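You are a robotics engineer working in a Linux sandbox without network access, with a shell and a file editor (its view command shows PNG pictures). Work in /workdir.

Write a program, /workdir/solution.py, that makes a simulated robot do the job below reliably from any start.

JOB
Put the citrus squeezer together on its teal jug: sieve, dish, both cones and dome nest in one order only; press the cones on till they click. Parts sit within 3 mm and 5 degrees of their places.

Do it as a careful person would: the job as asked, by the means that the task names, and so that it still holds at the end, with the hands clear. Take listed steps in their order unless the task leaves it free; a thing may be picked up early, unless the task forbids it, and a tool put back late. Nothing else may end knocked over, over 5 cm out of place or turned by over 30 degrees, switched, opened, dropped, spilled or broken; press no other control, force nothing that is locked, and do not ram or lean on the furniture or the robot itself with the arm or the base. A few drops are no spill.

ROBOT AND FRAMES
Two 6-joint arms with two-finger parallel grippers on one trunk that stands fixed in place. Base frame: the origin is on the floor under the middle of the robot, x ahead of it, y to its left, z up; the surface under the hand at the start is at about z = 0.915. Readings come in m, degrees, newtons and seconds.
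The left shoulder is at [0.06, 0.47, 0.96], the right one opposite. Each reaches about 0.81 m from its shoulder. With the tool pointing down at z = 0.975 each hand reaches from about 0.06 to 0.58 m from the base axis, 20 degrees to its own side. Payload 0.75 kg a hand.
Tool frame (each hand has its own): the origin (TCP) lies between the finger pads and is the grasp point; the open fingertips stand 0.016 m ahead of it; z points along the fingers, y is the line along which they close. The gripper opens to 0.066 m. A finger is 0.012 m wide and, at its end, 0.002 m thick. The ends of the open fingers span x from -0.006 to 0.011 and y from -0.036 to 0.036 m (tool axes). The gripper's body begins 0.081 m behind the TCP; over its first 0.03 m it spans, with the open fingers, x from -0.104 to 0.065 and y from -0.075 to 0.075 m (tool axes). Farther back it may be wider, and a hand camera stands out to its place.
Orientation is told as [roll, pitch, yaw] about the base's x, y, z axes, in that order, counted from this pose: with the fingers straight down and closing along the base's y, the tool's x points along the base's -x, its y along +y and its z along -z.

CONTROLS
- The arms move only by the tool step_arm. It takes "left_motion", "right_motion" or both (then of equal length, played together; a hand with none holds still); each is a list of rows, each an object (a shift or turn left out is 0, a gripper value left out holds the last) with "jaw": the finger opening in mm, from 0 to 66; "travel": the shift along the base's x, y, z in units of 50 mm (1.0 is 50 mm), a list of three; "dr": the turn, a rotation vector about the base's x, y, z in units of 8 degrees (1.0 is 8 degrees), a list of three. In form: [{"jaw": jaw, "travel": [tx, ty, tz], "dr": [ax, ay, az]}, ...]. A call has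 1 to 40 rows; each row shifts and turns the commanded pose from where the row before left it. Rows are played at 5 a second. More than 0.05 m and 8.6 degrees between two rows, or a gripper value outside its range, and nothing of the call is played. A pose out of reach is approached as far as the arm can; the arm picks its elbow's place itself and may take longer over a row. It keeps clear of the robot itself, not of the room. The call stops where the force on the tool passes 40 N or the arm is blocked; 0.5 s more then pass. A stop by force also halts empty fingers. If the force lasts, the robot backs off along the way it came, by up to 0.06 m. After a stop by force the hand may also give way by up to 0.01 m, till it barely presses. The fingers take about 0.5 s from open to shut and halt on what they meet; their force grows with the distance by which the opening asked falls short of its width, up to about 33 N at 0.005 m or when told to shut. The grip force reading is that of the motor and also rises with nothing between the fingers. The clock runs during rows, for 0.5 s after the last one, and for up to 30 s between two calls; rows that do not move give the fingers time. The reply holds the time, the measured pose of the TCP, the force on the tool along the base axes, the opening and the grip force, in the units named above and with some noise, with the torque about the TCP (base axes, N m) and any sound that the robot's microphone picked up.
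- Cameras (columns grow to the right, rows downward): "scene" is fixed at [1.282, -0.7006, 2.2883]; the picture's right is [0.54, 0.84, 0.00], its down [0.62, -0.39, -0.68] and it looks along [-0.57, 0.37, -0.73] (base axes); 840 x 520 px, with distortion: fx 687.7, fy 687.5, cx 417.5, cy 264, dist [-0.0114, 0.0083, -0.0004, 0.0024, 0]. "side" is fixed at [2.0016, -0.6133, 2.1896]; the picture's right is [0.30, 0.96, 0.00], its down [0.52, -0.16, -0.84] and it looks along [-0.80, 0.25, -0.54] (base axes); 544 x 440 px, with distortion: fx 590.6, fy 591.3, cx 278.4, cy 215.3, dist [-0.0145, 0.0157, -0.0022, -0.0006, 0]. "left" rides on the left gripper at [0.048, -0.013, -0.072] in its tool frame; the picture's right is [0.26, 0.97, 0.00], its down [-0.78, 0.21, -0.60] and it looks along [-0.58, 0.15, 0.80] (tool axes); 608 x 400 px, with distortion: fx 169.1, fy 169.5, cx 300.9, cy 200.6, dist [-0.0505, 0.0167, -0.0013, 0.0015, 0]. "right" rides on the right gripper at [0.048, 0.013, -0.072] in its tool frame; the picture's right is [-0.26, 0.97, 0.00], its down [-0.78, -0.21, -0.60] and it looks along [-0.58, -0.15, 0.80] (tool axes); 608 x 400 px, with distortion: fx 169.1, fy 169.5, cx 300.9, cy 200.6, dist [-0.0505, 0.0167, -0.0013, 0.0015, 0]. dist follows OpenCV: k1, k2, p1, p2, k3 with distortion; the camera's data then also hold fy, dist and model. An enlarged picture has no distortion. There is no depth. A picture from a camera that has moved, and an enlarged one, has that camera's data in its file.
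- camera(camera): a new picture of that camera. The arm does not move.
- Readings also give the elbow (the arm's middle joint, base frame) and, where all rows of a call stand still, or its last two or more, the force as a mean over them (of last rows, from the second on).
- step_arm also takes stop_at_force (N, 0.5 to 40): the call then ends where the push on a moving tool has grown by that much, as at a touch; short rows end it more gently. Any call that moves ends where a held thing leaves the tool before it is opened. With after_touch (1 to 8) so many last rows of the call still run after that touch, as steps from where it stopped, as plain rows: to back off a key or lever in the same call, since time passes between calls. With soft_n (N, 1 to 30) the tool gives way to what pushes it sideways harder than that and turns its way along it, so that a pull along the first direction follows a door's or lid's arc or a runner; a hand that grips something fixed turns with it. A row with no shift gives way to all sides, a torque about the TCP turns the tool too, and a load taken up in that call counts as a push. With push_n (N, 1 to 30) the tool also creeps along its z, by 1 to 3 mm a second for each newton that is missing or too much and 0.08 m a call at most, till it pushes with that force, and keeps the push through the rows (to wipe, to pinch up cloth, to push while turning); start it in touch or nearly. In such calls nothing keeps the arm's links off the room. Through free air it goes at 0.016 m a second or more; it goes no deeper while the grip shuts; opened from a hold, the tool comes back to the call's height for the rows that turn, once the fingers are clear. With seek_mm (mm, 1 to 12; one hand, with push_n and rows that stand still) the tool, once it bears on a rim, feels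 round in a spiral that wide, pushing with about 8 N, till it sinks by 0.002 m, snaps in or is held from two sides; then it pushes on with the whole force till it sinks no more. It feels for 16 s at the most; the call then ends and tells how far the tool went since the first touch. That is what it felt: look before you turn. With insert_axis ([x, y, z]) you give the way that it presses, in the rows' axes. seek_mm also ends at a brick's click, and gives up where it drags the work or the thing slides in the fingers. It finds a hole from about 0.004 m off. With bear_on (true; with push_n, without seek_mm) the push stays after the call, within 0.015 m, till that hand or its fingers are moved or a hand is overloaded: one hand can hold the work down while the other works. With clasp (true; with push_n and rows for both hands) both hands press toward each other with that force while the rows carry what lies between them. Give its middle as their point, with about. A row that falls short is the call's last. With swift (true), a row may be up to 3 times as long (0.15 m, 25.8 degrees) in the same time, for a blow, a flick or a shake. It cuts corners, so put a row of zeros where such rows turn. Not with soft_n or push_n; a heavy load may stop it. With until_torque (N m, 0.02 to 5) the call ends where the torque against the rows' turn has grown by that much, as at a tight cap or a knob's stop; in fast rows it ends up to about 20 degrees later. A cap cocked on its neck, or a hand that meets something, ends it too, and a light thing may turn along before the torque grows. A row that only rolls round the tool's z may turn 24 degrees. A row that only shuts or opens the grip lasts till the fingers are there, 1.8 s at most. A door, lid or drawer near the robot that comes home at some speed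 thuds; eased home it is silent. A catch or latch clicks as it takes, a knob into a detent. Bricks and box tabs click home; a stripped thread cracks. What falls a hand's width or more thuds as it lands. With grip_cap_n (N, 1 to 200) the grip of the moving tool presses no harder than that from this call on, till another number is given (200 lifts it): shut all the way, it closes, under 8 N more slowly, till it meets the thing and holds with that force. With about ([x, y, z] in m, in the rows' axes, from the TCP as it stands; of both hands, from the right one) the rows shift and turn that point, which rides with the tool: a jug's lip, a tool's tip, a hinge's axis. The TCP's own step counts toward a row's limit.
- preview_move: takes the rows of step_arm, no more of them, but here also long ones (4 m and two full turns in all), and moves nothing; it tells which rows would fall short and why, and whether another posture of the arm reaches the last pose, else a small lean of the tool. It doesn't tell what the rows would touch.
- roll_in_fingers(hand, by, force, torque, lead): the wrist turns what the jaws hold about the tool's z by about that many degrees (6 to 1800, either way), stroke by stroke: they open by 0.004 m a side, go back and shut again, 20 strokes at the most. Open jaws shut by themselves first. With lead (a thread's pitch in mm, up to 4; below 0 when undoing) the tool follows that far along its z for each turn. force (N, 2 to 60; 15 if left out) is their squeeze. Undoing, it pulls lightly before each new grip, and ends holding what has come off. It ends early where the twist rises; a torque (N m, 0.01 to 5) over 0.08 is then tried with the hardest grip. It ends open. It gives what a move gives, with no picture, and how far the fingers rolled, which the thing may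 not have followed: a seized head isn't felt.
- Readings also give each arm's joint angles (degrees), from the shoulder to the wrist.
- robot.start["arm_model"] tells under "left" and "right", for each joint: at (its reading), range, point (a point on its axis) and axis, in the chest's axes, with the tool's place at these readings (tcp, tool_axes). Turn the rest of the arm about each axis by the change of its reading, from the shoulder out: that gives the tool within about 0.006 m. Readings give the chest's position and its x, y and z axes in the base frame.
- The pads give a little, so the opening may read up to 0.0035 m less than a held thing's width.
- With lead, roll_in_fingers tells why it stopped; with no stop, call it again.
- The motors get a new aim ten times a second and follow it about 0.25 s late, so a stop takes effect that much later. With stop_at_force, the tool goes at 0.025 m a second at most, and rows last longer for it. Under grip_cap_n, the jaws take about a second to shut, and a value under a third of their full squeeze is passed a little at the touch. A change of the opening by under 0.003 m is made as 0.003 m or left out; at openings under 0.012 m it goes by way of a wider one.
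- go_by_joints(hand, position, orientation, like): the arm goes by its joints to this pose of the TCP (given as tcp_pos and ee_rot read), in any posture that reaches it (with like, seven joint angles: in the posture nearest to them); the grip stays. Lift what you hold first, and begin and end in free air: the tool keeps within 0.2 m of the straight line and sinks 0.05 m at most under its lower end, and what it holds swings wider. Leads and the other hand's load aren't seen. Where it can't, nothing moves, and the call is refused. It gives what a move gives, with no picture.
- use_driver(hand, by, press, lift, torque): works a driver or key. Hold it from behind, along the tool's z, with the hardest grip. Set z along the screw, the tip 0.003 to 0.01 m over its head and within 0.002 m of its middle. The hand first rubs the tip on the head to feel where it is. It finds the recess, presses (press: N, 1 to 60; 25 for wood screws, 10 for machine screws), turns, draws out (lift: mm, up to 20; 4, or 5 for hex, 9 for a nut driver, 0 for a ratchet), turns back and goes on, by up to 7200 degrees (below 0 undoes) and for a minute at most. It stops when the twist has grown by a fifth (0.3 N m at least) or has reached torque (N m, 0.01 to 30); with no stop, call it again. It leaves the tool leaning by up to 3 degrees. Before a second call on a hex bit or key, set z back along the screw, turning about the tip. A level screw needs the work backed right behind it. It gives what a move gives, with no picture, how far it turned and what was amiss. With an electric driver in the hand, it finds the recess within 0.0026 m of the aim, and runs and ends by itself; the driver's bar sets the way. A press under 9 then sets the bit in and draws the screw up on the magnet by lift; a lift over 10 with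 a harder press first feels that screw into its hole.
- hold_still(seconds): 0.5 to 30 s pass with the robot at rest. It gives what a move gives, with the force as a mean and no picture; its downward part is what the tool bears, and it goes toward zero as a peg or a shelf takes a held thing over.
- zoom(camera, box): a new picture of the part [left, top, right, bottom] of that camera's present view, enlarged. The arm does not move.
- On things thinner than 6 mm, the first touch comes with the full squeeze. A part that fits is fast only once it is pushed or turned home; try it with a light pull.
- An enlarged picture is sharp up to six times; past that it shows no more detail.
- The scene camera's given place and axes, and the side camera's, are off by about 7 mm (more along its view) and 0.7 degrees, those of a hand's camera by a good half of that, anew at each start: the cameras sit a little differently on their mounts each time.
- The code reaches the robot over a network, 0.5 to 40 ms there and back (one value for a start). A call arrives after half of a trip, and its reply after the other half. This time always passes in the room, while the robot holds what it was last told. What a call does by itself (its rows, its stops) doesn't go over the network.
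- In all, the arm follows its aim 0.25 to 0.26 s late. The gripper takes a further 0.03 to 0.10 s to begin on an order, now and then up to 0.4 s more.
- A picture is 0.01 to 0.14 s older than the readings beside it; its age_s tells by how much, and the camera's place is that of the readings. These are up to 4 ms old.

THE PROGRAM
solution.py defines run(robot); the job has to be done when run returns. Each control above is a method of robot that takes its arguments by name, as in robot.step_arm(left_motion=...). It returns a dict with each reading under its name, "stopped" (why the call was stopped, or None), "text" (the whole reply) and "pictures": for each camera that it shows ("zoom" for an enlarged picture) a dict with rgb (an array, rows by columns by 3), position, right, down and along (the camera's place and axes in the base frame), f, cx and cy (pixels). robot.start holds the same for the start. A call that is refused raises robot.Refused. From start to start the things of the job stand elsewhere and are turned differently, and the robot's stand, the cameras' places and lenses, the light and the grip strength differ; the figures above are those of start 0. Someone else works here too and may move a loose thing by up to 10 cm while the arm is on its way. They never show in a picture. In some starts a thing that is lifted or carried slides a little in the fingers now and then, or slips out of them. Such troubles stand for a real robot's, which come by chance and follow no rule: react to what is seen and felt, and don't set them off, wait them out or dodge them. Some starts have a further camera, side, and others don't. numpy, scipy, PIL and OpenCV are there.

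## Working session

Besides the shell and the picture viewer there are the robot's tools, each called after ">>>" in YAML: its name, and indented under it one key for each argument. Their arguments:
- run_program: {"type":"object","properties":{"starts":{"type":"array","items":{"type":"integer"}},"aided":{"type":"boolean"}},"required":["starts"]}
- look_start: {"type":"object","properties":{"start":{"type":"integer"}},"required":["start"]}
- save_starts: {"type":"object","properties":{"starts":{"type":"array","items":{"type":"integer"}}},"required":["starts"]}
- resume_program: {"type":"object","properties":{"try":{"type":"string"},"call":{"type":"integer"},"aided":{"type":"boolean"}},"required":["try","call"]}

Start 0 reads:
clock: 0.0
left_tcp_pos: [0.2825, 0.2149, 1.1377]
left_ee_rot: [0.4, 0.3, 0.0]
left_contact_force: [0.0, -0.3, 0.4]
left_moment: [-0.03, -0.02, -0.02]
left_gripper_width: 0.066
left_gripper_force: 0.0
left_joint angles: [48.9, -1.8, 0.0, 77.2, 0.0, 105.2, 48.9]
left_elbow: [0.093, 0.432, 1.262]
right_tcp_pos: [0.3002, -0.4701, 1.1583]
right_ee_rot: [0.0, 0.4, -0.2]
right_contact_force: [0.6, 0.3, 0.5]
right_moment: [0.01, 0.03, -0.01]
right_gripper_width: 0.066
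right_gripper_force: 0.1
right_joint angles: [0.0, -19.3, 0.0, 90.8, 0.0, 108.9, 0.1]
right_elbow: [0.017, -0.4699, 1.2629]
chest position: [0.0, 0.0001, 0.9601]
chest axes: [[1.0, 0.0, 0.0], [0.0, 1.0, 0.0], [0.0, 0.0, 1.0]]
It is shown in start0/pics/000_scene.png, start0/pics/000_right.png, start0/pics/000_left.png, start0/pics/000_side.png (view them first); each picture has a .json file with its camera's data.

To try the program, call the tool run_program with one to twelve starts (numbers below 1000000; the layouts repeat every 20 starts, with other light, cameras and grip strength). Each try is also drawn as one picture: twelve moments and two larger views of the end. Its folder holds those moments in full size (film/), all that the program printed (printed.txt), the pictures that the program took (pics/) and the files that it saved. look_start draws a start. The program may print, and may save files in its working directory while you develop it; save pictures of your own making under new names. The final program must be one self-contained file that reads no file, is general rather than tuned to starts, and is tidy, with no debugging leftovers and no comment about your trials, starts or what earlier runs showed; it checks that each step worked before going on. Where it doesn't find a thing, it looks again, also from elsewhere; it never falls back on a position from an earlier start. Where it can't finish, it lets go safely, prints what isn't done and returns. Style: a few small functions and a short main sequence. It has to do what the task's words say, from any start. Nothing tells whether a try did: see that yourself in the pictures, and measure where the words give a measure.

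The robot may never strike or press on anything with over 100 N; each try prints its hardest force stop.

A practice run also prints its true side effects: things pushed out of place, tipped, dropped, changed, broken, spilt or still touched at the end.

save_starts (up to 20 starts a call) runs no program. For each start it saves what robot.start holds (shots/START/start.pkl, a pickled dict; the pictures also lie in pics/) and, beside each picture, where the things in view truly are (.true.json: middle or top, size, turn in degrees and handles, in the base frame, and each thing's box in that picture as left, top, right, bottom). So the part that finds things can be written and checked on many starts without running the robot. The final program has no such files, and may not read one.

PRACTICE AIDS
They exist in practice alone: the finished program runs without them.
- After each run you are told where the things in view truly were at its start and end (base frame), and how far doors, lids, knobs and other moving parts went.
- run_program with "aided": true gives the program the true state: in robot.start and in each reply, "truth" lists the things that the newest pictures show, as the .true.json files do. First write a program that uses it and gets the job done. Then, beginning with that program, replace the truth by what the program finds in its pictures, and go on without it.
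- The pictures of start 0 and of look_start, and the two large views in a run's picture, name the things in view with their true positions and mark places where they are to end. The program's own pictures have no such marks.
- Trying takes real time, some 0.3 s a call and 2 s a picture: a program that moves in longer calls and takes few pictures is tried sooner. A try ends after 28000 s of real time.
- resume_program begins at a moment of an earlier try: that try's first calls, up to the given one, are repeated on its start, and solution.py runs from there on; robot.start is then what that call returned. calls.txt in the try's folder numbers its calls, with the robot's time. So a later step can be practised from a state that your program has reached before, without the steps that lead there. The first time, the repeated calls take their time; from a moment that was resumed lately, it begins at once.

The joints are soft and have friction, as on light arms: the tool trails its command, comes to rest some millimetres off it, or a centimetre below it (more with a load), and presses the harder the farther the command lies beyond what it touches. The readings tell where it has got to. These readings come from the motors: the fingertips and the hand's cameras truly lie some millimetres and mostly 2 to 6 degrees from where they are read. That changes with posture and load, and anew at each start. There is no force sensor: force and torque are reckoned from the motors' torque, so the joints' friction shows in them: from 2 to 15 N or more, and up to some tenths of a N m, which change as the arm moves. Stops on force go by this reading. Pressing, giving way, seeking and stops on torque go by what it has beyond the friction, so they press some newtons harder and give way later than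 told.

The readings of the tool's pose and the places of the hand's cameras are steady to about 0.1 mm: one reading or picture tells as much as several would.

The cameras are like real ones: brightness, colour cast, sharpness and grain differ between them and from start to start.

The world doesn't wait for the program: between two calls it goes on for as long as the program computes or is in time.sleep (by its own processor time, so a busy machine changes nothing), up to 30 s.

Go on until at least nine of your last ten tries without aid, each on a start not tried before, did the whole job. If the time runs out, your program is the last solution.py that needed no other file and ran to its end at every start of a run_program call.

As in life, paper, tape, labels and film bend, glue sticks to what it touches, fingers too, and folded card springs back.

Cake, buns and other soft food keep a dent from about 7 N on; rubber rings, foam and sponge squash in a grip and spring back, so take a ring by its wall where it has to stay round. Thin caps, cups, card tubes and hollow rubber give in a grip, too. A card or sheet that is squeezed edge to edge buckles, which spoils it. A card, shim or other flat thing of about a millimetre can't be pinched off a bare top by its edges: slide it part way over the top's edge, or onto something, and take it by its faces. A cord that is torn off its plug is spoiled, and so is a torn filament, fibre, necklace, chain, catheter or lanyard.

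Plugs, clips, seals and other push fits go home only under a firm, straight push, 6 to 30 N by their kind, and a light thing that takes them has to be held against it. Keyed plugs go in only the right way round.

```bash
cd /workdir; ls -laR . | head -50; for f in start0/pics/*.json; do echo $f; cat $f; echo; done; nproc; python3 -c "import cv2, numpy, scipy; print(cv2.__version__, numpy.__version__, scipy.__version__)"
```

```text
.:
total 16
drwxr-xr-x  4 agent agent 4096 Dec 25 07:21 .
drwxr-xr-x 22 root  root  4096 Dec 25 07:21 ..
drwxr-xr-x  2 agent agent 4096 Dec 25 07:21 pics
drwxr-xr-x  3 agent agent 4096 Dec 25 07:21 start0

./pics:
total 8
drwxr-xr-x 2 agent agent 4096 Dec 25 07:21 .
drwxr-xr-x 4 agent agent 4096 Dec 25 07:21 ..

./start0:
total 12
drwxr-xr-x 3 agent agent 4096 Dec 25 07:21 .
drwxr-xr-x 4 agent agent 4096 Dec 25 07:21 ..
drwxr-xr-x 2 agent agent 4096 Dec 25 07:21 pics

./start0/pics:
total 1596
drwxr-xr-x 2 agent agent   4096 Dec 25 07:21 .
drwxr-xr-x 3 agent agent   4096 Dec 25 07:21 ..
-rw-r--r-- 1 agent agent    277 Jan  1  1970 000_left.json
-rw-r--r-- 1 agent agent 308765 Jan  1  1970 000_left.png
-rw-r--r-- 1 agent agent    279 Jan  1  1970 000_right.json
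-rw-r--r-- 1 agent agent 312238 Jan  1  1970 000_right.png
-rw-r--r-- 1 agent agent    275 Jan  1  1970 000_scene.json
-rw-r--r-- 1 agent agent 621033 Jan  1  1970 000_scene.png
-rw-r--r-- 1 agent agent    277 Jan  1  1970 000_side.json
-rw-r--r-- 1 agent agent 357433 Jan  1  1970 000_side.png
start0/pics/000_left.json
{"position": [0.2346, 0.2015, 1.2111], "right": [-0.2565, 0.9665, 0.0102], "down": [0.7789, 0.2005, 0.5941], "along": [0.5722, 0.1603, -0.8043], "f": 169.1, "cx": 300.9, "cy": 200.6, "fy": 169.5, "dist": [-0.0505, 0.0167, -0.0013, 0.0015, 0], "model": "radial", "age_s": 0.023}
start0/pics/000_right.json
{"position": [0.2529, -0.4563, 1.231], "right": [0.2586, 0.9659, -0.0001], "down": [0.7789, -0.2085, 0.5914], "along": [0.5713, -0.1531, -0.8063], "f": 169.1, "cx": 300.9, "cy": 200.6, "fy": 169.5, "dist": [-0.0505, 0.0167, -0.0013, 0.0015, 0], "model": "radial", "age_s": 0.034}
start0/pics/000_scene.json
{"position": [1.282, -0.7006, 2.2883], "right": [0.5395, 0.842, 0.0], "down": [0.6159, -0.3946, -0.6818], "along": [-0.5741, 0.3678, -0.7315], "f": 687.7, "cx": 417.5, "cy": 264.0, "fy": 687.5, "dist": [-0.0114, 0.0083, -0.0004, 0.0024, 0], "model": "radial", "age_s": 0.085}
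start0/pics/000_side.json
{"position": [2.0016, -0.6133, 2.1896], "right": [0.2959, 0.9552, 0.0], "down": [0.519, -0.1608, -0.8395], "along": [-0.8019, 0.2484, -0.5433], "f": 590.6, "cx": 278.4, "cy": 215.3, "fy": 591.3, "dist": [-0.0145, 0.0157, -0.0022, -0.0006, 0], "model": "radial", "age_s": 0.047}
2
4.12.0 2.3.5 1.16.1
```

View /workdir/start0/pics/000_scene.png

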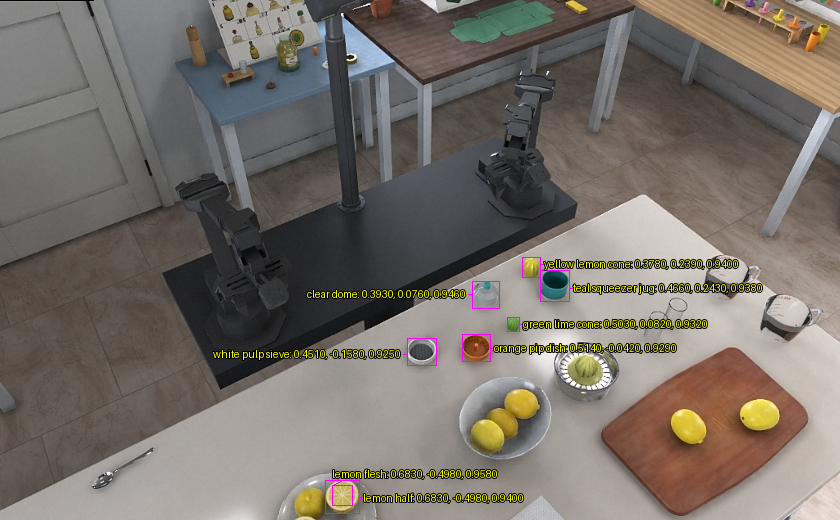

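View /workdir/start0/pics/000_right.png

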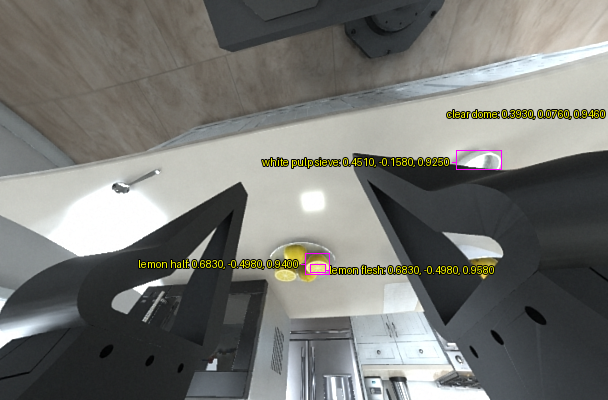

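View /workdir/start0/pics/000_left.png

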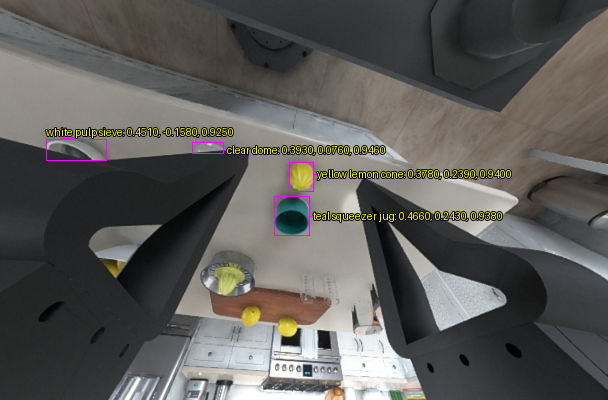

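View /workdir/start0/pics/000_side.png

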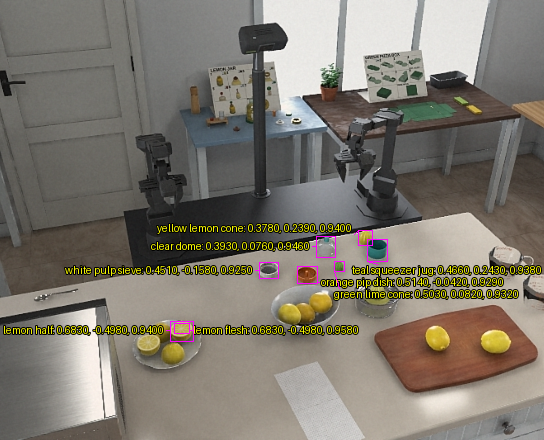

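>>> save_starts:
  starts: [0,1,2,3,4,5,6,7,8,9,10,11,12,13,14,15,16,17,18,19]

```text
shots/0: start.pkl, pics/000_scene.true.json, pics/000_right.true.json, pics/000_left.true.json, pics/000_side.true.json
shots/1: start.pkl, pics/000_scene.true.json, pics/000_right.true.json, pics/000_left.true.json, pics/000_side.true.json
shots/2: start.pkl, pics/000_scene.true.json, pics/000_right.true.json, pics/000_left.true.json, pics/000_side.true.json
shots/3: start.pkl, pics/000_scene.true.json, pics/000_right.true.json, pics/000_left.true.json, pics/000_side.true.json
shots/4: start.pkl, pics/000_scene.true.json, pics/000_right.true.json, pics/000_left.true.json, pics/000_side.true.json
shots/5: start.pkl, pics/000_scene.true.json, pics/000_right.true.json, pics/000_left.true.json, pics/000_side.true.json
shots/6: start.pkl, pics/000_scene.true.json, pics/000_right.true.json, pics/000_left.true.json, pics/000_side.true.json
shots/7: start.pkl, pics/000_scene.true.json, pics/000_right.true.json, pics/000_left.true.json, pics/000_side.true.json
shots/8: start.pkl, pics/000_scene.true.json, pics/000_right.true.json, pics/000_left.true.json, pics/000_side.true.json
shots/9: start.pkl, pics/000_scene.true.json, pics/000_right.true.json, pics/000_left.true.json, pics/000_side.true.json
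shots/10: start.pkl, pics/000_scene.true.json, pics/000_right.true.json, pics/000_left.true.json, pics/000_side.true.json
shots/11: start.pkl, pics/000_scene.true.json, pics/000_right.true.json, pics/000_left.true.json, pics/000_side.true.json
shots/12: start.pkl, pics/000_scene.true.json, pics/000_right.true.json, pics/000_left.true.json, pics/000_side.true.json
shots/13: start.pkl, pics/000_scene.true.json, pics/000_right.true.json, pics/000_left.true.json, pics/000_side.true.json
shots/14: start.pkl, pics/000_scene.true.json, pics/000_right.true.json, pics/000_left.true.json, pics/000_side.true.json
shots/15: start.pkl, pics/000_scene.true.json, pics/000_right.true.json, pics/000_left.true.json, pics/000_side.true.json
shots/16: start.pkl, pics/000_scene.true.json, pics/000_right.true.json, pics/000_left.true.json, pics/000_side.true.json
shots/17: start.pkl, pics/000_scene.true.json, pics/000_right.true.json, pics/000_left.true.json, pics/000_side.true.json
shots/18: start.pkl, pics/000_scene.true.json, pics/000_right.true.json, pics/000_left.true.json, pics/000_side.true.json
shots/19: start.pkl, pics/000_scene.true.json, pics/000_right.true.json, pics/000_left.true.json, pics/000_side.true.json
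```

```bash
cd /workdir; ls shots/0 shots/0/pics; cat shots/0/pics/000_scene.true.json; python3 -c "
import pickle
s=pickle.load(open('shots/0/start.pkl','rb'))
for k,v in s.items():
    if k=='pictures':
        for c,p in v.items(): print(c,{a:(b if a!='rgb' else b.shape) for a,b in p.items()})
    else: print(k,repr(v))
"
```

```text
shots/0:
pics
start.pkl

shots/0/pics:
000_left.json
000_left.png
000_left.true.json
000_right.json
000_right.png
000_right.true.json
000_scene.json
000_scene.png
000_scene.true.json
000_side.json
000_side.png
000_side.true.json
{"time_s": 0.0, "things": [{"name": "teal squeezer jug", "centre": [0.466, 0.243, 0.938], "size": [0.07, 0.07, 0.046], "yaw": 10.0, "tilt": 0, "foot_top_z": [0.915, 0.961], "box": [540, 270, 569, 301]}, {"name": "white pulp sieve", "centre": [0.451, -0.158, 0.925], "size": [0.07, 0.07, 0.021], "yaw": 75.0, "tilt": 0, "foot_top_z": [0.915, 0.936], "box": [407, 338, 436, 365]}, {"name": "orange pip dish", "centre": [0.514, -0.042, 0.929], "size": [0.07, 0.07, 0.028], "yaw": 104.0, "tilt": 0, "foot_top_z": [0.915, 0.943], "box": [462, 334, 490, 361]}, {"name": "clear dome", "centre": [0.393, 0.076, 0.946], "size": [0.07, 0.07, 0.063], "yaw": 57.0, "tilt": 0, "foot_top_z": [0.915, 0.978], "box": [472, 281, 499, 308]}, {"name": "green lime cone", "centre": [0.503, 0.082, 0.932], "size": [0.03, 0.03, 0.034], "yaw": 105.0, "tilt": 0, "foot_top_z": [0.915, 0.949], "box": [507, 317, 519, 331]}, {"name": "yellow lemon cone", "centre": [0.378, 0.239, 0.94], "size": [0.046, 0.046, 0.05], "yaw": -88.0, "tilt": 0, "foot_top_z": [0.915, 0.965], "box": [522, 257, 540, 277]}, {"name": "lemon flesh", "centre": [0.683, -0.498, 0.958], "moves": "slides", "axis": [0.0, 0.0, -1.0], "now": 0.0, "shut_open": [0.0, 0.02], "box": [332, 485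, 352, 505]}, {"name": "lemon half", "centre": [0.683, -0.498, 0.94], "size": [0.066, 0.063, 0.04], "yaw": -90.0, "tilt": 180, "foot_top_z": [0.92, 0.96], "box": [325, 480, 359, 513]}]}stopped None
text 'clock: 0.0\nleft_tcp_pos: [0.2825, 0.2149, 1.1377]\nleft_ee_rot: [0.4, 0.3, 0.0]\nleft_contact_force: [0.0, -0.3, 0.4]\nleft_moment: [-0.03, -0.02, -0.02]\nleft_gripper_width: 0.066\nleft_gripper_force: 0.0\nleft_joint angles: [48.9, -1.8, 0.0, 77.2, 0.0, 105.2, 48.9]\nleft_elbow: [0.093, 0.432, 1.262]\nright_tcp_pos: [0.3002, -0.4701, 1.1583]\nright_ee_rot: [0.0, 0.4, -0.2]\nright_contact_force: [0.6, 0.3, 0.5]\nright_moment: [0.01, 0.03, -0.01]\nright_gripper_width: 0.066\nright_gripper_force: 0.1\nright_joint angles: [0.0, -19.3, 0.0, 90.8, 0.0, 108.9, 0.1]\nright_elbow: [0.017, -0.4699, 1.2629]\nchest position: [0.0, 0.0001, 0.9601]\nchest axes: [[1.0, 0.0, 0.0], [0.0, 1.0, 0.0], [0.0, 0.0, 1.0]]'
clock 0.0
left_tcp_pos [0.2825, 0.2149, 1.1377]
left_ee_rot [0.4, 0.3, 0.0]
left_contact_force [0.0, -0.3, 0.4]
left_moment [-0.03, -0.02, -0.02]
left_gripper_width 0.066
left_gripper_force 0.0
left_joint angles [48.9, -1.8, 0.0, 77.2, 0.0, 105.2, 48.9]
left_elbow [0.093, 0.432, 1.262]
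right_tcp_pos [0.3002, -0.4701, 1.1583]
right_ee_rot [0.0, 0.4, -0.2]
right_contact_force [0.6, 0.3, 0.5]
right_moment [0.01, 0.03, -0.01]
right_gripper_width 0.066
right_gripper_force 0.1
right_joint angles [0.0, -19.3, 0.0, 90.8, 0.0, 108.9, 0.1]
right_elbow [0.017, -0.4699, 1.2629]
chest position [0.0, 0.0001, 0.9601]
chest axes [[1.0, 0.0, 0.0], [0.0, 1.0, 0.0], [0.0, 0.0, 1.0]]
scene {'position': array([ 1.282 , -0.7006,  2.2883]), 'right': array([0.5395, 0.842 , 0.    ]), 'down': array([ 0.6159, -0.3946, -0.6818]), 'along': array([-0.5741,  0.3678, -0.7315]), 'f': 687.7, 'cx': 417.5, 'cy': 264.0, 'fy': 687.5, 'dist': array([-0.0114,  0.0083, -0.0004,  0.0024,  0.    ]), 'model': 'radial', 'age_s': 0.085, 'rgb': (520, 840, 3)}
right {'position': array([ 0.2529, -0.4563,  1.231 ]), 'right': array([ 2.586e-01,  9.659e-01, -1.000e-04]), 'down': array([ 0.7789, -0.2085,  0.5914]), 'along': array([ 0.5713, -0.1531, -0.8063]), 'f': 169.1, 'cx': 300.9, 'cy': 200.6, 'fy': 169.5, 'dist': array([-0.0505,  0.0167, -0.0013,  0.0015,  0.    ]), 'model': 'radial', 'age_s': 0.034, 'rgb': (400, 608, 3)}
left {'position': array([0.2346, 0.2015, 1.2111]), 'right': array([-0.2565,  0.9665,  0.0102]), 'down': array([0.7789, 0.2005, 0.5941]), 'along': array([ 0.5722,  0.1603, -0.8043]), 'f': 169.1, 'cx': 300.9, 'cy': 200.6, 'fy': 169.5, 'dist': array([-0.0505,  0.0167, -0.0013,  0.0015,  0.    ]), 'model': 'radial', 'age_s': 0.023, 'rgb': (400, 608, 3)}
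side {'position': array([ 2.0016, -0.6133,  2.1896]), 'right': array([0.2959, 0.9552, 0.    ]), 'down': array([ 0.519 , -0.1608, -0.8395]), 'along': array([-0.8019,  0.2484, -0.5433]), 'f': 590.6, 'cx': 278.4, 'cy': 215.3, 'fy': 591.3, 'dist': array([-0.0145,  0.0157, -0.0022, -0.0006,  0.    ]), 'model': 'radial', 'age_s': 0.047, 'rgb': (440, 544, 3)}
arm_model {'left': {'at': [48.93, -1.83, 0.0, 77.24, 0.01, 105.16, 48.92], 'range': [[-175.0, 175.0], [-104.0, 70.0], [0.0, 0.0], [2.0, 178.0], [-175.0, 175.0], [-105.0, 126.0], [-175.0, 175.0]], 'point': [[0.06, 0.47, -0.048], [0.06, 0.47, 0.0], [0.06, 0.47, 0.0], [0.0928, 0.4323, 0.3017], [0.22, 0.2864, 0.3521], [0.2835, 0.2134, 0.3773], [0.2828, 0.2142, 0.2726]], 'axis': [[0.0, 0.0, -1.0], [0.754, 0.6569, 0.0], [0.0, 0.0, 0.0], [0.754, 0.6569, 0.0], [-0.6358, 0.7296, -0.2519], [0.754, 0.6569, -0.0002], [0.0067, -0.0074, 1.0]], 'slides': [False, False, False, False, False, False, False], 'tcp': [0.2823, 0.2149, 0.1776], 'tool_axes': [[-1.0, -0.0005, 0.0059], [-0.0004, 1.0, 0.0074], [-0.0059, 0.0074, -1.0]]}, 'right': {'at': [-0.02, -19.29, 0.0, 90.81, 0.02, 108.91, 0.11], 'range': [[-175.0, 175.0], [-104.0, 70.0], [0.0, 0.0], [2.0, 178.0], [-175.0, 175.0], [-105.0, 126.0], [-175.0, 175.0]], 'point': [[0.06, -0.47, -0.0481], [0.06, -0.47, 0.0], [0.06, -0.47, 0.0], [0.0171, -0.47, 0.3028], [0.2068, -0.47, 0.3662], [0.3016, -0.4701, 0.3979], [0.3008, -0.47, 0.2932]], 'axis': [[0.0, 0.0, 1.0], [0.0003, 1.0, 0.0], [0.0, 0.0, 0.0], [0.0003, 1.0, 0.0], [0.9484, -0.0003, 0.3171], [0.0002, 1.0, 0.0004], [-0.0074, 0.0004, -1.0]], 'slides': [False, False, False, False, False, False, False], 'tcp': [0.3002, -0.47, 0.1982], 'tool_axes': [[-1.0, 0.0028, 0.0066], [0.0028, 1.0, 0.0004], [-0.0066, 0.0004, -1.0]]}}
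```

```bash
cd /workdir; python3 -c "
import pickle, json, glob
for i in range(20):
    s=pickle.load(open(f'shots/{i}/start.pkl','rb'))
    print(i, s['left_tcp_pos'], s['right_tcp_pos'], s['left_ee_rot'], s['chest position'], list(s['pictures']), s['pictures']['scene']['position'], s['pictures']['scene']['rgb'].shape, s['pictures']['left']['rgb'].shape,s['pictures']['left']['f'])
    t=json.load(open(f'shots/{i}/pics/000_scene.true.json'))
    for th in t['things']:
        if 'size' in th: print('    ',th['name'],th['centre'],th['size'],th['yaw'],th['tilt'],th['foot_top_z'])
"
```

```text
0 [0.2825, 0.2149, 1.1377] [0.3002, -0.4701, 1.1583] [0.4, 0.3, 0.0] [0.0, 0.0001, 0.9601] ['scene', 'right', 'left', 'side'] [ 1.282  -0.7006  2.2883] (520, 840, 3) (400, 608, 3) 169.1
     teal squeezer jug [0.466, 0.243, 0.938] [0.07, 0.07, 0.046] 10.0 0 [0.915, 0.961]
     white pulp sieve [0.451, -0.158, 0.925] [0.07, 0.07, 0.021] 75.0 0 [0.915, 0.936]
     orange pip dish [0.514, -0.042, 0.929] [0.07, 0.07, 0.028] 104.0 0 [0.915, 0.943]
     clear dome [0.393, 0.076, 0.946] [0.07, 0.07, 0.063] 57.0 0 [0.915, 0.978]
     green lime cone [0.503, 0.082, 0.932] [0.03, 0.03, 0.034] 105.0 0 [0.915, 0.949]
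     yellow lemon cone [0.378, 0.239, 0.94] [0.046, 0.046, 0.05] -88.0 0 [0.915, 0.965]
     lemon half [0.683, -0.498, 0.94] [0.066, 0.063, 0.04] -90.0 180 [0.92, 0.96]
1 [0.2728, 0.1009, 1.1365] [0.3096, -0.1729, 1.1639] [0.6, 0.3, -0.2] [0.0001, -0.0001, 0.96] ['scene', 'right', 'left', 'side'] [ 1.0011 -0.4646  2.2715] (520, 840, 3) (400, 608, 3) 169.1
     teal squeezer jug [0.491, -0.036, 0.938] [0.07, 0.07, 0.046] -13.0 0 [0.915, 0.961]
     white pulp sieve [0.41, -0.318, 0.925] [0.07, 0.07, 0.021] 63.0 0 [0.915, 0.936]
     orange pip dish [0.354, 0.038, 0.929] [0.07, 0.07, 0.028] -120.0 0 [0.915, 0.943]
     clear dome [0.503, -0.151, 0.946] [0.07, 0.07, 0.063] -1.0 0 [0.915, 0.978]
     green lime cone [0.412, -0.149, 0.932] [0.03, 0.03, 0.034] 36.0 0 [0.915, 0.949]
     yellow lemon cone [0.41, 0.212, 0.94] [0.046, 0.046, 0.05] 120.0 0 [0.915, 0.965]
     lemon [0.671, -0.17, 0.98] [0.059, 0.077, 0.057] -48.0 12 [0.942, 1.018]
     lemon [0.678, -0.227, 0.955] [0.059, 0.077, 0.057] -73.0 3 [0.924, 0.986]
     lemon bowl [0.682, -0.226, 0.957] [0.216, 0.177, 0.084] -77.0 0 [0.915, 0.999]
     lemon [0.695, -0.28, 0.978] [0.061, 0.077, 0.059] -80.0 11 [0.942, 1.014]
     juicer reamer [0.667, 0.023, 0.978] [0.146, 0.144, 0.058] -100.0 0 [0.949, 1.007]
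2 [0.2708, 0.1059, 1.1367] [0.3068, -0.1771, 1.1377] [0.6, 0.2, 0.0] [-0.0002, -0.0001, 0.9599] ['scene', 'right', 'left', 'side'] [ 0.8524 -0.5133  2.1845] (520, 840, 3) (400, 608, 3) 169.1
     teal squeezer jug [0.453, -0.054, 0.938] [0.07, 0.07, 0.046] -167.0 0 [0.915, 0.961]
     white pulp sieve [0.489, -0.246, 0.925] [0.07, 0.07, 0.021] -71.0 0 [0.915, 0.936]
     orange pip dish [0.506, 0.124, 0.929] [0.07, 0.07, 0.028] 106.0 0 [0.915, 0.943]
     clear dome [0.385, -0.193, 0.946] [0.07, 0.07, 0.063] 97.0 0 [0.915, 0.978]
     green lime cone [0.343, -0.09, 0.932] [0.03, 0.03, 0.034] 151.0 0 [0.915, 0.949]
     yellow lemon cone [0.379, 0.111, 0.94] [0.046, 0.046, 0.05] -67.0 0 [0.915, 0.965]
     lemon [0.671, -0.17, 0.98] [0.059, 0.077, 0.057] -48.0 12 [0.942, 1.018]
     lemon [0.678, -0.227, 0.955] [0.059, 0.077, 0.057] -73.0 3 [0.924, 0.986]
     lemon bowl [0.682, -0.226, 0.957] [0.216, 0.177, 0.084] -77.0 0 [0.915, 0.999]
     lemon [0.695, -0.28, 0.978] [0.061, 0.077, 0.059] -80.0 11 [0.942, 1.014]
3 [0.2817, 0.0719, 1.1359] [0.3202, -0.2695, 1.138] [0.6, 0.3, -0.1] [0.0001, -0.0, 0.9601] ['scene', 'right', 'left', 'side'] [ 1.0642 -0.6068  2.2022] (520, 840, 3) (400, 608, 3) 169.1
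     teal squeezer jug [0.39, -0.21, 0.938] [0.07, 0.07, 0.046] 22.0 0 [0.915, 0.961]
     white pulp sieve [0.36, -0.396, 0.925] [0.07, 0.07, 0.021] 149.0 0 [0.915, 0.936]
     orange pip dish [0.532, 0.017, 0.929] [0.07, 0.07, 0.028] 150.0 0 [0.915, 0.943]
     clear dome [0.381, -0.1, 0.946] [0.07, 0.07, 0.063] 174.0 0 [0.915, 0.978]
     green lime cone [0.425, -0.018, 0.932] [0.03, 0.03, 0.034] 1.0 0 [0.915, 0.949]
     yellow lemon cone [0.514, -0.169, 0.94] [0.046, 0.046, 0.05] 113.0 0 [0.915, 0.965]
     lemon [0.671, -0.32, 0.98] [0.059, 0.077, 0.057] -48.0 12 [0.942, 1.018]
     lemon [0.678, -0.377, 0.955] [0.059, 0.077, 0.057] -73.0 3 [0.924, 0.986]
     lemon bowl [0.682, -0.376, 0.957] [0.216, 0.177, 0.084] -77.0 0 [0.915, 0.999]
     juicer reamer [0.667, -0.127, 0.978] [0.146, 0.144, 0.058] -100.0 0 [0.949, 1.007]
     juicer bowl [0.666, -0.127, 0.938] [0.139, 0.139, 0.046] -100.0 0 [0.915, 0.961]
     shot glass [0.665, 0.1, 0.953] [0.044, 0.044, 0.076] -70.0 0 [0.915, 0.991]
     lemon [0.695, -0.43, 0.978] [0.061, 0.077, 0.059] -80.0 11 [0.942, 1.014]
     shot glass [0.66, 0.171, 0.953] [0.044, 0.044, 0.076] -70.0 0 [0.915, 0.991]
4 [0.2825, 0.0683, 1.1353] [0.3014, -0.1864, 1.1378] [0.8, 0.4, -0.1] [-0.0001, -0.0, 0.9599] ['scene', 'right', 'left', 'side'] [ 0.794  -0.5311  2.2741] (520, 840, 3) (400, 608, 3) 169.1
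     teal squeezer jug [0.451, -0.214, 0.938] [0.07, 0.07, 0.046] -117.0 0 [0.915, 0.961]
     white pulp sieve [0.519, -0.05, 0.925] [0.07, 0.07, 0.021] -62.0 0 [0.915, 0.936]
     orange pip dish [0.407, 0.192, 0.929] [0.07, 0.07, 0.028] 1.0 0 [0.915, 0.943]
     clear dome [0.511, 0.242, 0.946] [0.07, 0.07, 0.063] 50.0 0 [0.915, 0.978]
     green lime cone [0.407, -0.105, 0.932] [0.03, 0.03, 0.034] -16.0 0 [0.915, 0.949]
     yellow lemon cone [0.414, -0.03, 0.94] [0.046, 0.046, 0.05] 141.0 0 [0.915, 0.965]
5 [0.2771, 0.0866, 1.1358] [0.2581, -0.1323, 1.1372] [0.7, 0.3, -0.1] [0.0, 0.0001, 0.96] ['scene', 'right', 'left', 'side'] [ 0.7393 -0.7573  1.9377] (520, 840, 3) (400, 608, 3) 169.1
     teal squeezer jug [0.333, -0.159, 0.938] [0.07, 0.07, 0.046] -19.0 0 [0.915, 0.961]
     white pulp sieve [0.458, -0.11, 0.925] [0.07, 0.07, 0.021] 114.0 0 [0.915, 0.936]
     orange pip dish [0.486, 0.1, 0.929] [0.07, 0.07, 0.028] -47.0 0 [0.915, 0.943]
     clear dome [0.337, -0.024, 0.946] [0.07, 0.07, 0.063] -101.0 0 [0.915, 0.978]
     green lime cone [0.455, 0.211, 0.932] [0.03, 0.03, 0.034] -177.0 0 [0.915, 0.949]
     yellow lemon cone [0.384, 0.08, 0.94] [0.046, 0.046, 0.05] -115.0 0 [0.915, 0.965]
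     juicer reamer [0.667, 0.073, 0.978] [0.146, 0.144, 0.058] -100.0 0 [0.949, 1.007]
     lemon [0.671, -0.12, 0.98] [0.059, 0.077, 0.057] -48.0 12 [0.942, 1.018]
     juicer bowl [0.666, 0.073, 0.938] [0.139, 0.139, 0.046] -100.0 0 [0.915, 0.961]
6 [0.2831, 0.0647, 1.1362] [0.2658, -0.1157, 1.1362] [0.6, 0.4, 0.0] [-0.0002, -0.0, 0.9601] ['scene', 'right', 'left', 'side'] [ 0.9629 -0.5769  2.2697] (520, 840, 3) (400, 608, 3) 169.1
     teal squeezer jug [0.399, -0.181, 0.938] [0.07, 0.07, 0.046] -56.0 0 [0.915, 0.961]
     white pulp sieve [0.515, -0.066, 0.925] [0.07, 0.07, 0.021] -154.0 0 [0.915, 0.936]
     orange pip dish [0.491, 0.172, 0.929] [0.07, 0.07, 0.028] -3.0 0 [0.915, 0.943]
     clear dome [0.383, 0.06, 0.946] [0.07, 0.07, 0.063] -151.0 0 [0.915, 0.978]
     green lime cone [0.503, 0.019, 0.932] [0.03, 0.03, 0.034] -79.0 0 [0.915, 0.949]
     yellow lemon cone [0.497, 0.284, 0.94] [0.046, 0.046, 0.05] -8.0 0 [0.915, 0.965]
7 [0.3042, 0.323, 1.1582] [0.3005, -0.4705, 1.1584] [0.3, 0.4, 0.0] [0.0001, 0.0001, 0.96] ['scene', 'right', 'left', 'side'] [ 0.8258 -0.9531  1.7559] (520, 840, 3) (400, 608, 3) 169.1
     teal squeezer jug [0.358, 0.189, 0.938] [0.07, 0.07, 0.046] 153.0 0 [0.915, 0.961]
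     white pulp sieve [0.369, -0.078, 0.925] [0.07, 0.07, 0.021] -18.0 0 [0.915, 0.936]
     orange pip dish [0.571, 0.224, 0.929] [0.07, 0.07, 0.028] -65.0 0 [0.915, 0.943]
     clear dome [0.4, 0.054, 0.946] [0.07, 0.07, 0.063] -28.0 0 [0.915, 0.978]
     green lime cone [0.487, 0.109, 0.932] [0.03, 0.03, 0.034] 164.0 0 [0.915, 0.949]
     yellow lemon cone [0.482, -0.058, 0.94] [0.046, 0.046, 0.05] 113.0 0 [0.915, 0.965]
     lemon half [0.683, -0.498, 0.94] [0.066, 0.063, 0.04] -90.0 180 [0.92, 0.96]
8 [0.2829, 0.0664, 1.1356] [0.2635, -0.1212, 1.1368] [0.7, 0.3, 0.0] [-0.0, 0.0, 0.96] ['scene', 'right', 'left', 'side'] [ 0.338  -0.7556  1.6683] (520, 840, 3) (400, 608, 3) 169.1
     teal squeezer jug [0.486, -0.069, 0.938] [0.07, 0.07, 0.046] 107.0 0 [0.915, 0.961]
     white pulp sieve [0.448, -0.249, 0.925] [0.07, 0.07, 0.021] -74.0 0 [0.915, 0.936]
     orange pip dish [0.456, 0.083, 0.929] [0.07, 0.07, 0.028] -43.0 0 [0.915, 0.943]
     clear dome [0.342, -0.051, 0.946] [0.07, 0.07, 0.063] -140.0 0 [0.915, 0.978]
     green lime cone [0.31, -0.171, 0.932] [0.03, 0.03, 0.034] -72.0 0 [0.915, 0.949]
     yellow lemon cone [0.361, 0.12, 0.94] [0.046, 0.046, 0.05] 115.0 0 [0.915, 0.965]
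     juicer reamer [0.667, 0.073, 0.978] [0.146, 0.144, 0.058] -100.0 0 [0.949, 1.007]
     lemon [0.671, -0.12, 0.98] [0.059, 0.077, 0.057] -48.0 12 [0.942, 1.018]
     juicer bowl [0.666, 0.073, 0.938] [0.139, 0.139, 0.046] -100.0 0 [0.915, 0.961]
9 [0.2921, 0.2015, 1.1619] [0.2828, -0.0648, 1.1358] [0.5, 0.4, 0.0] [-0.0, 0.0, 0.9598] ['scene', 'right', 'left', 'side'] [ 1.6711 -0.9203  2.2875] (520, 840, 3) (400, 608, 3) 169.1
     teal squeezer jug [0.475, 0.102, 0.938] [0.07, 0.07, 0.046] -53.0 0 [0.915, 0.961]
     white pulp sieve [0.551, -0.017, 0.925] [0.07, 0.07, 0.021] 180.0 0 [0.915, 0.936]
     orange pip dish [0.482, 0.276, 0.929] [0.07, 0.07, 0.028] 161.0 0 [0.915, 0.943]
     clear dome [0.347, 0.072, 0.946] [0.07, 0.07, 0.063] -37.0 0 [0.915, 0.978]
     green lime cone [0.414, -0.141, 0.932] [0.03, 0.03, 0.034] -171.0 0 [0.915, 0.949]
     yellow lemon cone [0.379, 0.206, 0.94] [0.046, 0.046, 0.05] -63.0 0 [0.915, 0.965]
10 [0.2836, 0.0626, 1.1355] [0.2783, -0.2193, 1.1375] [0.7, 0.4, -0.1] [-0.0001, 0.0003, 0.9602] ['scene', 'right', 'left', 'side'] [ 0.2909 -0.3163  2.2395] (520, 840, 3) (400, 608, 3) 169.1
     teal squeezer jug [0.369, -0.154, 0.938] [0.07, 0.07, 0.046] -75.0 0 [0.915, 0.961]
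     white pulp sieve [0.486, -0.226, 0.925] [0.07, 0.07, 0.021] 161.0 0 [0.915, 0.936]
     orange pip dish [0.465, 0.103, 0.929] [0.07, 0.07, 0.028] 149.0 0 [0.915, 0.943]
     clear dome [0.331, 0.001, 0.946] [0.07, 0.07, 0.063] -69.0 0 [0.915, 0.978]
     green lime cone [0.464, -0.112, 0.932] [0.03, 0.03, 0.034] 165.0 0 [0.915, 0.949]
     yellow lemon cone [0.518, -0.022, 0.94] [0.046, 0.046, 0.05] -22.0 0 [0.915, 0.965]
     lemon [0.671, -0.219, 0.98] [0.059, 0.077, 0.057] -48.0 12 [0.942, 1.018]
     juicer reamer [0.667, -0.027, 0.978] [0.146, 0.144, 0.058] -100.0 0 [0.949, 1.007]
     juicer bowl [0.666, -0.027, 0.938] [0.139, 0.139, 0.046] -100.0 0 [0.915, 0.961]
     lemon [0.678, -0.277, 0.955] [0.059, 0.077, 0.057] -73.0 3 [0.924, 0.986]
     shot glass [0.665, 0.2, 0.953] [0.044, 0.044, 0.076] -70.0 0 [0.915, 0.991]
     lemon bowl [0.682, -0.276, 0.957] [0.216, 0.177, 0.084] -77.0 0 [0.915, 0.999]
11 [0.2819, 0.0679, 1.1361] [0.2841, -0.2118, 1.1373] [0.6, 0.4, -0.2] [0.0001, 0.0, 0.9599] ['scene', 'right', 'left', 'side'] [ 0.731  -0.4289  2.2619] (520, 840, 3) (400, 608, 3) 169.1
     teal squeezer jug [0.479, -0.183, 0.938] [0.07, 0.07, 0.046] -37.0 0 [0.915, 0.961]
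     white pulp sieve [0.463, -0.318, 0.925] [0.07, 0.07, 0.021] 8.0 0 [0.915, 0.936]
     orange pip dish [0.496, 0.113, 0.929] [0.07, 0.07, 0.028] -124.0 0 [0.915, 0.943]
     clear dome [0.359, -0.163, 0.946] [0.07, 0.07, 0.063] 33.0 0 [0.915, 0.978]
     green lime cone [0.47, -0.054, 0.932] [0.03, 0.03, 0.034] -4.0 0 [0.915, 0.949]
     yellow lemon cone [0.349, -0.277, 0.94] [0.046, 0.046, 0.05] -85.0 0 [0.915, 0.965]
     lemon [0.671, -0.219, 0.98] [0.059, 0.077, 0.057] -48.0 12 [0.942, 1.018]
     juicer reamer [0.667, -0.027, 0.978] [0.146, 0.144, 0.058] -100.0 0 [0.949, 1.007]
     lemon [0.678, -0.277, 0.955] [0.059, 0.077, 0.057] -73.0 3 [0.924, 0.986]
     shot glass [0.665, 0.2, 0.953] [0.044, 0.044, 0.076] -70.0 0 [0.915, 0.991]
     lemon bowl [0.682, -0.276, 0.957] [0.216, 0.177, 0.084] -77.0 0 [0.915, 0.999]
     juicer bowl [0.666, -0.027, 0.938] [0.139, 0.139, 0.046] -100.0 0 [0.915, 0.961]
12 [0.2585, 0.1327, 1.1367] [0.2759, -0.0902, 1.1366] [0.6, 0.3, 0.0] [-0.0, -0.0001, 0.9601] ['scene', 'right', 'left', 'side'] [ 1.1149 -0.9307  1.423 ] (520, 840, 3) (400, 608, 3) 169.1
     teal squeezer jug [0.332, 0.098, 0.938] [0.07, 0.07, 0.046] 108.0 0 [0.915, 0.961]
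     white pulp sieve [0.495, -0.152, 0.925] [0.07, 0.07, 0.021] 83.0 0 [0.915, 0.936]
     orange pip dish [0.441, -0.003, 0.929] [0.07, 0.07, 0.028] 52.0 0 [0.915, 0.943]
     clear dome [0.494, 0.211, 0.946] [0.07, 0.07, 0.063] -100.0 0 [0.915, 0.978]
     green lime cone [0.415, -0.148, 0.932] [0.03, 0.03, 0.034] -147.0 0 [0.915, 0.949]
     yellow lemon cone [0.424, 0.313, 0.94] [0.046, 0.046, 0.05] 77.0 0 [0.915, 0.965]
     lemon [0.671, -0.019, 0.98] [0.059, 0.077, 0.057] -48.0 12 [0.942, 1.018]
     lemon [0.678, -0.077, 0.955] [0.059, 0.077, 0.057] -73.0 3 [0.924, 0.986]
     lemon bowl [0.682, -0.076, 0.957] [0.216, 0.177, 0.084] -77.0 0 [0.915, 0.999]
     lemon [0.695, -0.13, 0.978] [0.061, 0.077, 0.059] -80.0 11 [0.942, 1.014]
13 [0.2814, 0.0728, 1.1359] [0.2986, -0.1906, 1.1373] [0.7, 0.4, 0.0] [0.0001, -0.0, 0.9601] ['scene', 'right', 'left', 'side'] [ 1.1993 -0.998   1.385 ] (520, 840, 3) (400, 608, 3) 169.1
     teal squeezer jug [0.435, -0.048, 0.938] [0.07, 0.07, 0.046] -61.0 0 [0.915, 0.961]
     white pulp sieve [0.509, -0.184, 0.925] [0.07, 0.07, 0.021] -86.0 0 [0.915, 0.936]
     orange pip dish [0.451, 0.153, 0.929] [0.07, 0.07, 0.028] 109.0 0 [0.915, 0.943]
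     clear dome [0.311, 0.097, 0.946] [0.07, 0.07, 0.063] -137.0 0 [0.915, 0.978]
     green lime cone [0.399, -0.195, 0.932] [0.03, 0.03, 0.034] 158.0 0 [0.915, 0.949]
     yellow lemon cone [0.529, 0.049, 0.94] [0.046, 0.046, 0.05] 178.0 0 [0.915, 0.965]
     lemon [0.671, -0.119, 0.98] [0.059, 0.077, 0.057] -48.0 12 [0.942, 1.018]
     lemon [0.678, -0.177, 0.955] [0.059, 0.077, 0.057] -73.0 3 [0.924, 0.986]
     juicer reamer [0.667, 0.073, 0.978] [0.146, 0.144, 0.058] -100.0 0 [0.949, 1.007]
     lemon bowl [0.682, -0.176, 0.957] [0.216, 0.177, 0.084] -77.0 0 [0.915, 0.999]
     lemon [0.695, -0.23, 0.978] [0.061, 0.077, 0.059] -80.0 11 [0.942, 1.014]
     juicer bowl [0.666, 0.073, 0.938] [0.139, 0.139, 0.046] -100.0 0 [0.915, 0.961]
14 [0.3155, 0.2757, 1.1379] [0.3004, -0.4706, 1.1582] [0.4, 0.3, -0.1] [0.0001, 0.0001, 0.9601] ['scene', 'right', 'left', 'side'] [ 1.6733 -0.9991  1.536 ] (520, 840, 3) (400, 608, 3) 169.1
     teal squeezer jug [0.377, 0.247, 0.938] [0.07, 0.07, 0.046] 18.0 0 [0.915, 0.961]
     white pulp sieve [0.473, -0.002, 0.925] [0.07, 0.07, 0.021] -133.0 0 [0.915, 0.936]
     orange pip dish [0.512, 0.256, 0.929] [0.07, 0.07, 0.028] -137.0 0 [0.915, 0.943]
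     clear dome [0.338, 0.125, 0.946] [0.07, 0.07, 0.063] -138.0 0 [0.915, 0.978]
     green lime cone [0.386, -0.058, 0.932] [0.03, 0.03, 0.034] 176.0 0 [0.915, 0.949]
     yellow lemon cone [0.396, -0.125, 0.94] [0.046, 0.046, 0.05] 164.0 0 [0.915, 0.965]
     lemon half [0.633, -0.448, 0.94] [0.066, 0.063, 0.04] -90.0 180 [0.92, 0.96]
     juicer reamer [0.667, 0.173, 0.978] [0.146, 0.144, 0.058] -100.0 0 [0.949, 1.007]
     shot glass [0.665, 0.4, 0.953] [0.044, 0.044, 0.076] -70.0 0 [0.915, 0.991]
     juicer bowl [0.666, 0.173, 0.938] [0.139, 0.139, 0.046] -100.0 0 [0.915, 0.961]
     lemon plate [0.65, -0.495, 0.925] [0.2, 0.195, 0.019] -90.0 0 [0.915, 0.934]
     shot glass [0.66, 0.471, 0.953] [0.044, 0.044, 0.076] -70.0 0 [0.915, 0.991]
15 [0.2587, 0.1328, 1.1626] [0.2667, -0.114, 1.1365] [0.6, 0.4, 0.0] [0.0001, -0.0001, 0.96] ['scene', 'right', 'left', 'side'] [ 1.8111 -0.467   2.1965] (520, 840, 3) (400, 608, 3) 169.1
     teal squeezer jug [0.426, -0.188, 0.938] [0.07, 0.07, 0.046] -172.0 0 [0.915, 0.961]
     white pulp sieve [0.314, -0.171, 0.925] [0.07, 0.07, 0.021] 47.0 0 [0.915, 0.936]
     orange pip dish [0.418, 0.185, 0.929] [0.07, 0.07, 0.028] -92.0 0 [0.915, 0.943]
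     clear dome [0.427, 0.004, 0.946] [0.07, 0.07, 0.063] 120.0 0 [0.915, 0.978]
     green lime cone [0.301, 0.176, 0.932] [0.03, 0.03, 0.034] 122.0 0 [0.915, 0.949]
     yellow lemon cone [0.392, 0.311, 0.94] [0.046, 0.046, 0.05] 118.0 0 [0.915, 0.965]
     lemon [0.671, -0.07, 0.98] [0.059, 0.077, 0.057] -48.0 12 [0.942, 1.018]
     lemon [0.678, -0.127, 0.955] [0.059, 0.077, 0.057] -73.0 3 [0.924, 0.986]
16 [0.2622, 0.1245, 1.1365] [0.2756, -0.0899, 1.1363] [0.6, 0.4, -0.1] [-0.0001, 0.0001, 0.96] ['scene', 'right', 'left', 'side'] [ 1.0734 -0.7215  2.0521] (520, 840, 3) (400, 608, 3) 169.1
     teal squeezer jug [0.486, -0.028, 0.938] [0.07, 0.07, 0.046] -178.0 0 [0.915, 0.961]
     white pulp sieve [0.489, -0.149, 0.925] [0.07, 0.07, 0.021] 121.0 0 [0.915, 0.936]
     orange pip dish [0.407, 0.22, 0.929] [0.07, 0.07, 0.028] -81.0 0 [0.915, 0.943]
     clear dome [0.332, -0.084, 0.946] [0.07, 0.07, 0.063] 133.0 0 [0.915, 0.978]
     green lime cone [0.363, -0.183, 0.932] [0.03, 0.03, 0.034] 99.0 0 [0.915, 0.949]
     yellow lemon cone [0.378, 0.096, 0.94] [0.046, 0.046, 0.05] -161.0 0 [0.915, 0.965]
     lemon [0.671, -0.12, 0.98] [0.059, 0.077, 0.057] -48.0 12 [0.942, 1.018]
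     juicer reamer [0.667, 0.073, 0.978] [0.146, 0.144, 0.058] -100.0 0 [0.949, 1.007]
     lemon [0.678, -0.177, 0.955] [0.059, 0.077, 0.057] -73.0 3 [0.924, 0.986]
17 [0.3063, 0.1789, 1.1368] [0.2734, -0.0974, 1.1366] [0.5, 0.3, -0.2] [-0.0001, 0.0001, 0.9599] ['scene', 'right', 'left', 'side'] [ 0.7261 -0.5379  2.1218] (520, 840, 3) (400, 608, 3) 169.1
     teal squeezer jug [0.432, 0.09, 0.938] [0.07, 0.07, 0.046] -110.0 0 [0.915, 0.961]
     white pulp sieve [0.483, -0.077, 0.925] [0.07, 0.07, 0.021] -105.0 0 [0.915, 0.936]
     orange pip dish [0.329, 0.036, 0.929] [0.07, 0.07, 0.028] -180.0 0 [0.915, 0.943]
     clear dome [0.393, -0.268, 0.946] [0.07, 0.07, 0.063] 116.0 0 [0.915, 0.978]
     green lime cone [0.441, -0.153, 0.932] [0.03, 0.03, 0.034] -97.0 0 [0.915, 0.949]
     yellow lemon cone [0.354, 0.218, 0.94] [0.046, 0.046, 0.05] -116.0 0 [0.915, 0.965]
     lemon [0.671, -0.119, 0.98] [0.059, 0.077, 0.057] -48.0 12 [0.942, 1.018]
     juicer reamer [0.667, 0.073, 0.978] [0.146, 0.144, 0.058] -100.0 0 [0.949, 1.007]
     shot glass [0.665, 0.3, 0.953] [0.044, 0.044, 0.076] -70.0 0 [0.915, 0.991]
     juicer bowl [0.666, 0.073, 0.938] [0.139, 0.139, 0.046] -100.0 0 [0.915, 0.961]
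     lemon [0.678, -0.177, 0.955] [0.059, 0.077, 0.057] -73.0 3 [0.924, 0.986]
     shot glass [0.66, 0.371, 0.953] [0.044, 0.044, 0.076] -70.0 0 [0.915, 0.991]
     lemon bowl [0.682, -0.176, 0.957] [0.216, 0.177, 0.084] -77.0 0 [0.915, 0.999]
18 [0.2817, 0.6221, 1.1294] [0.3115, -0.1694, 1.137] [-0.9, 1.3, 0.0] [-0.0001, 0.0, 0.96] ['scene', 'right', 'left', 'side'] [ 1.0102 -0.6402  2.1521] (520, 840, 3) (400, 608, 3) 169.1
     teal squeezer jug [0.43, -0.075, 0.938] [0.07, 0.07, 0.046] 79.0 0 [0.915, 0.961]
     white pulp sieve [0.375, -0.213, 0.925] [0.07, 0.07, 0.021] 66.0 0 [0.915, 0.936]
     orange pip dish [0.471, 0.133, 0.929] [0.07, 0.07, 0.028] -75.0 0 [0.915, 0.943]
     clear dome [0.316, 0.133, 0.946] [0.07, 0.07, 0.063] 156.0 0 [0.915, 0.978]
     green lime cone [0.486, -0.248, 0.932] [0.03, 0.03, 0.034] 56.0 0 [0.915, 0.949]
     yellow lemon cone [0.494, 0.017, 0.94] [0.046, 0.046, 0.05] -115.0 0 [0.915, 0.965]
     lemon [0.671, -0.12, 0.98] [0.059, 0.077, 0.057] -48.0 12 [0.942, 1.018]
     lemon [0.678, -0.177, 0.955] [0.059, 0.077, 0.057] -73.0 3 [0.924, 0.986]
     lemon bowl [0.682, -0.176, 0.957] [0.216, 0.177, 0.084] -77.0 0 [0.915, 0.999]
     lemon [0.695, -0.23, 0.978] [0.061, 0.077, 0.059] -80.0 11 [0.942, 1.014]
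     measuring cup [0.661, 0.578, 0.958] [0.147, 0.101, 0.087] 68.0 0 [0.915, 1.002]
19 [0.2781, 0.0848, 1.1363] [0.2981, -0.1918, 1.1372] [0.6, 0.3, -0.1] [0.0, -0.0, 0.9599] ['scene', 'right', 'left', 'side'] [ 0.5789 -0.895   1.5332] (520, 840, 3) (400, 608, 3) 169.1
     teal squeezer jug [0.409, -0.028, 0.938] [0.07, 0.07, 0.046] 122.0 0 [0.915, 0.961]
     white pulp sieve [0.435, -0.166, 0.925] [0.07, 0.07, 0.021] -94.0 0 [0.915, 0.936]
     orange pip dish [0.51, 0.052, 0.929] [0.07, 0.07, 0.028] 86.0 0 [0.915, 0.943]
     clear dome [0.304, -0.028, 0.946] [0.07, 0.07, 0.063] -78.0 0 [0.915, 0.978]
     green lime cone [0.496, -0.288, 0.932] [0.03, 0.03, 0.034] -16.0 0 [0.915, 0.949]
     yellow lemon cone [0.419, 0.14, 0.94] [0.046, 0.046, 0.05] 71.0 0 [0.915, 0.965]
     lemon [0.671, -0.119, 0.98] [0.059, 0.077, 0.057] -48.0 12 [0.942, 1.018]
     lemon [0.678, -0.177, 0.955] [0.059, 0.077, 0.057] -73.0 3 [0.924, 0.986]
     juicer reamer [0.667, 0.073, 0.978] [0.146, 0.144, 0.058] -100.0 0 [0.949, 1.007]
     lemon bowl [0.682, -0.176, 0.957] [0.216, 0.177, 0.084] -77.0 0 [0.915, 0.999]
     lemon [0.695, -0.23, 0.978] [0.061, 0.077, 0.059] -80.0 11 [0.942, 1.014]
     juicer bowl [0.666, 0.073, 0.938] [0.139, 0.139, 0.046] -100.0 0 [0.915, 0.961]
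```

```bash
cd /workdir; mkdir -p dev; python3 -c "
import cv2, numpy as np
for g in range(4):
    ims=[cv2.imread(f'shots/{i}/pics/000_scene.png') for i in range(g*5,g*5+5)]
    ims=[cv2.resize(i,(840,520)) for i in ims]
    ims.append(np.zeros_like(ims[0]))
    cv2.imwrite(f'dev/m{g}.png',np.vstack([np.hstack(ims[0:2]),np.hstack(ims[2:4]),np.hstack(ims[4:6])]))
"
```

```text
(no output)
```

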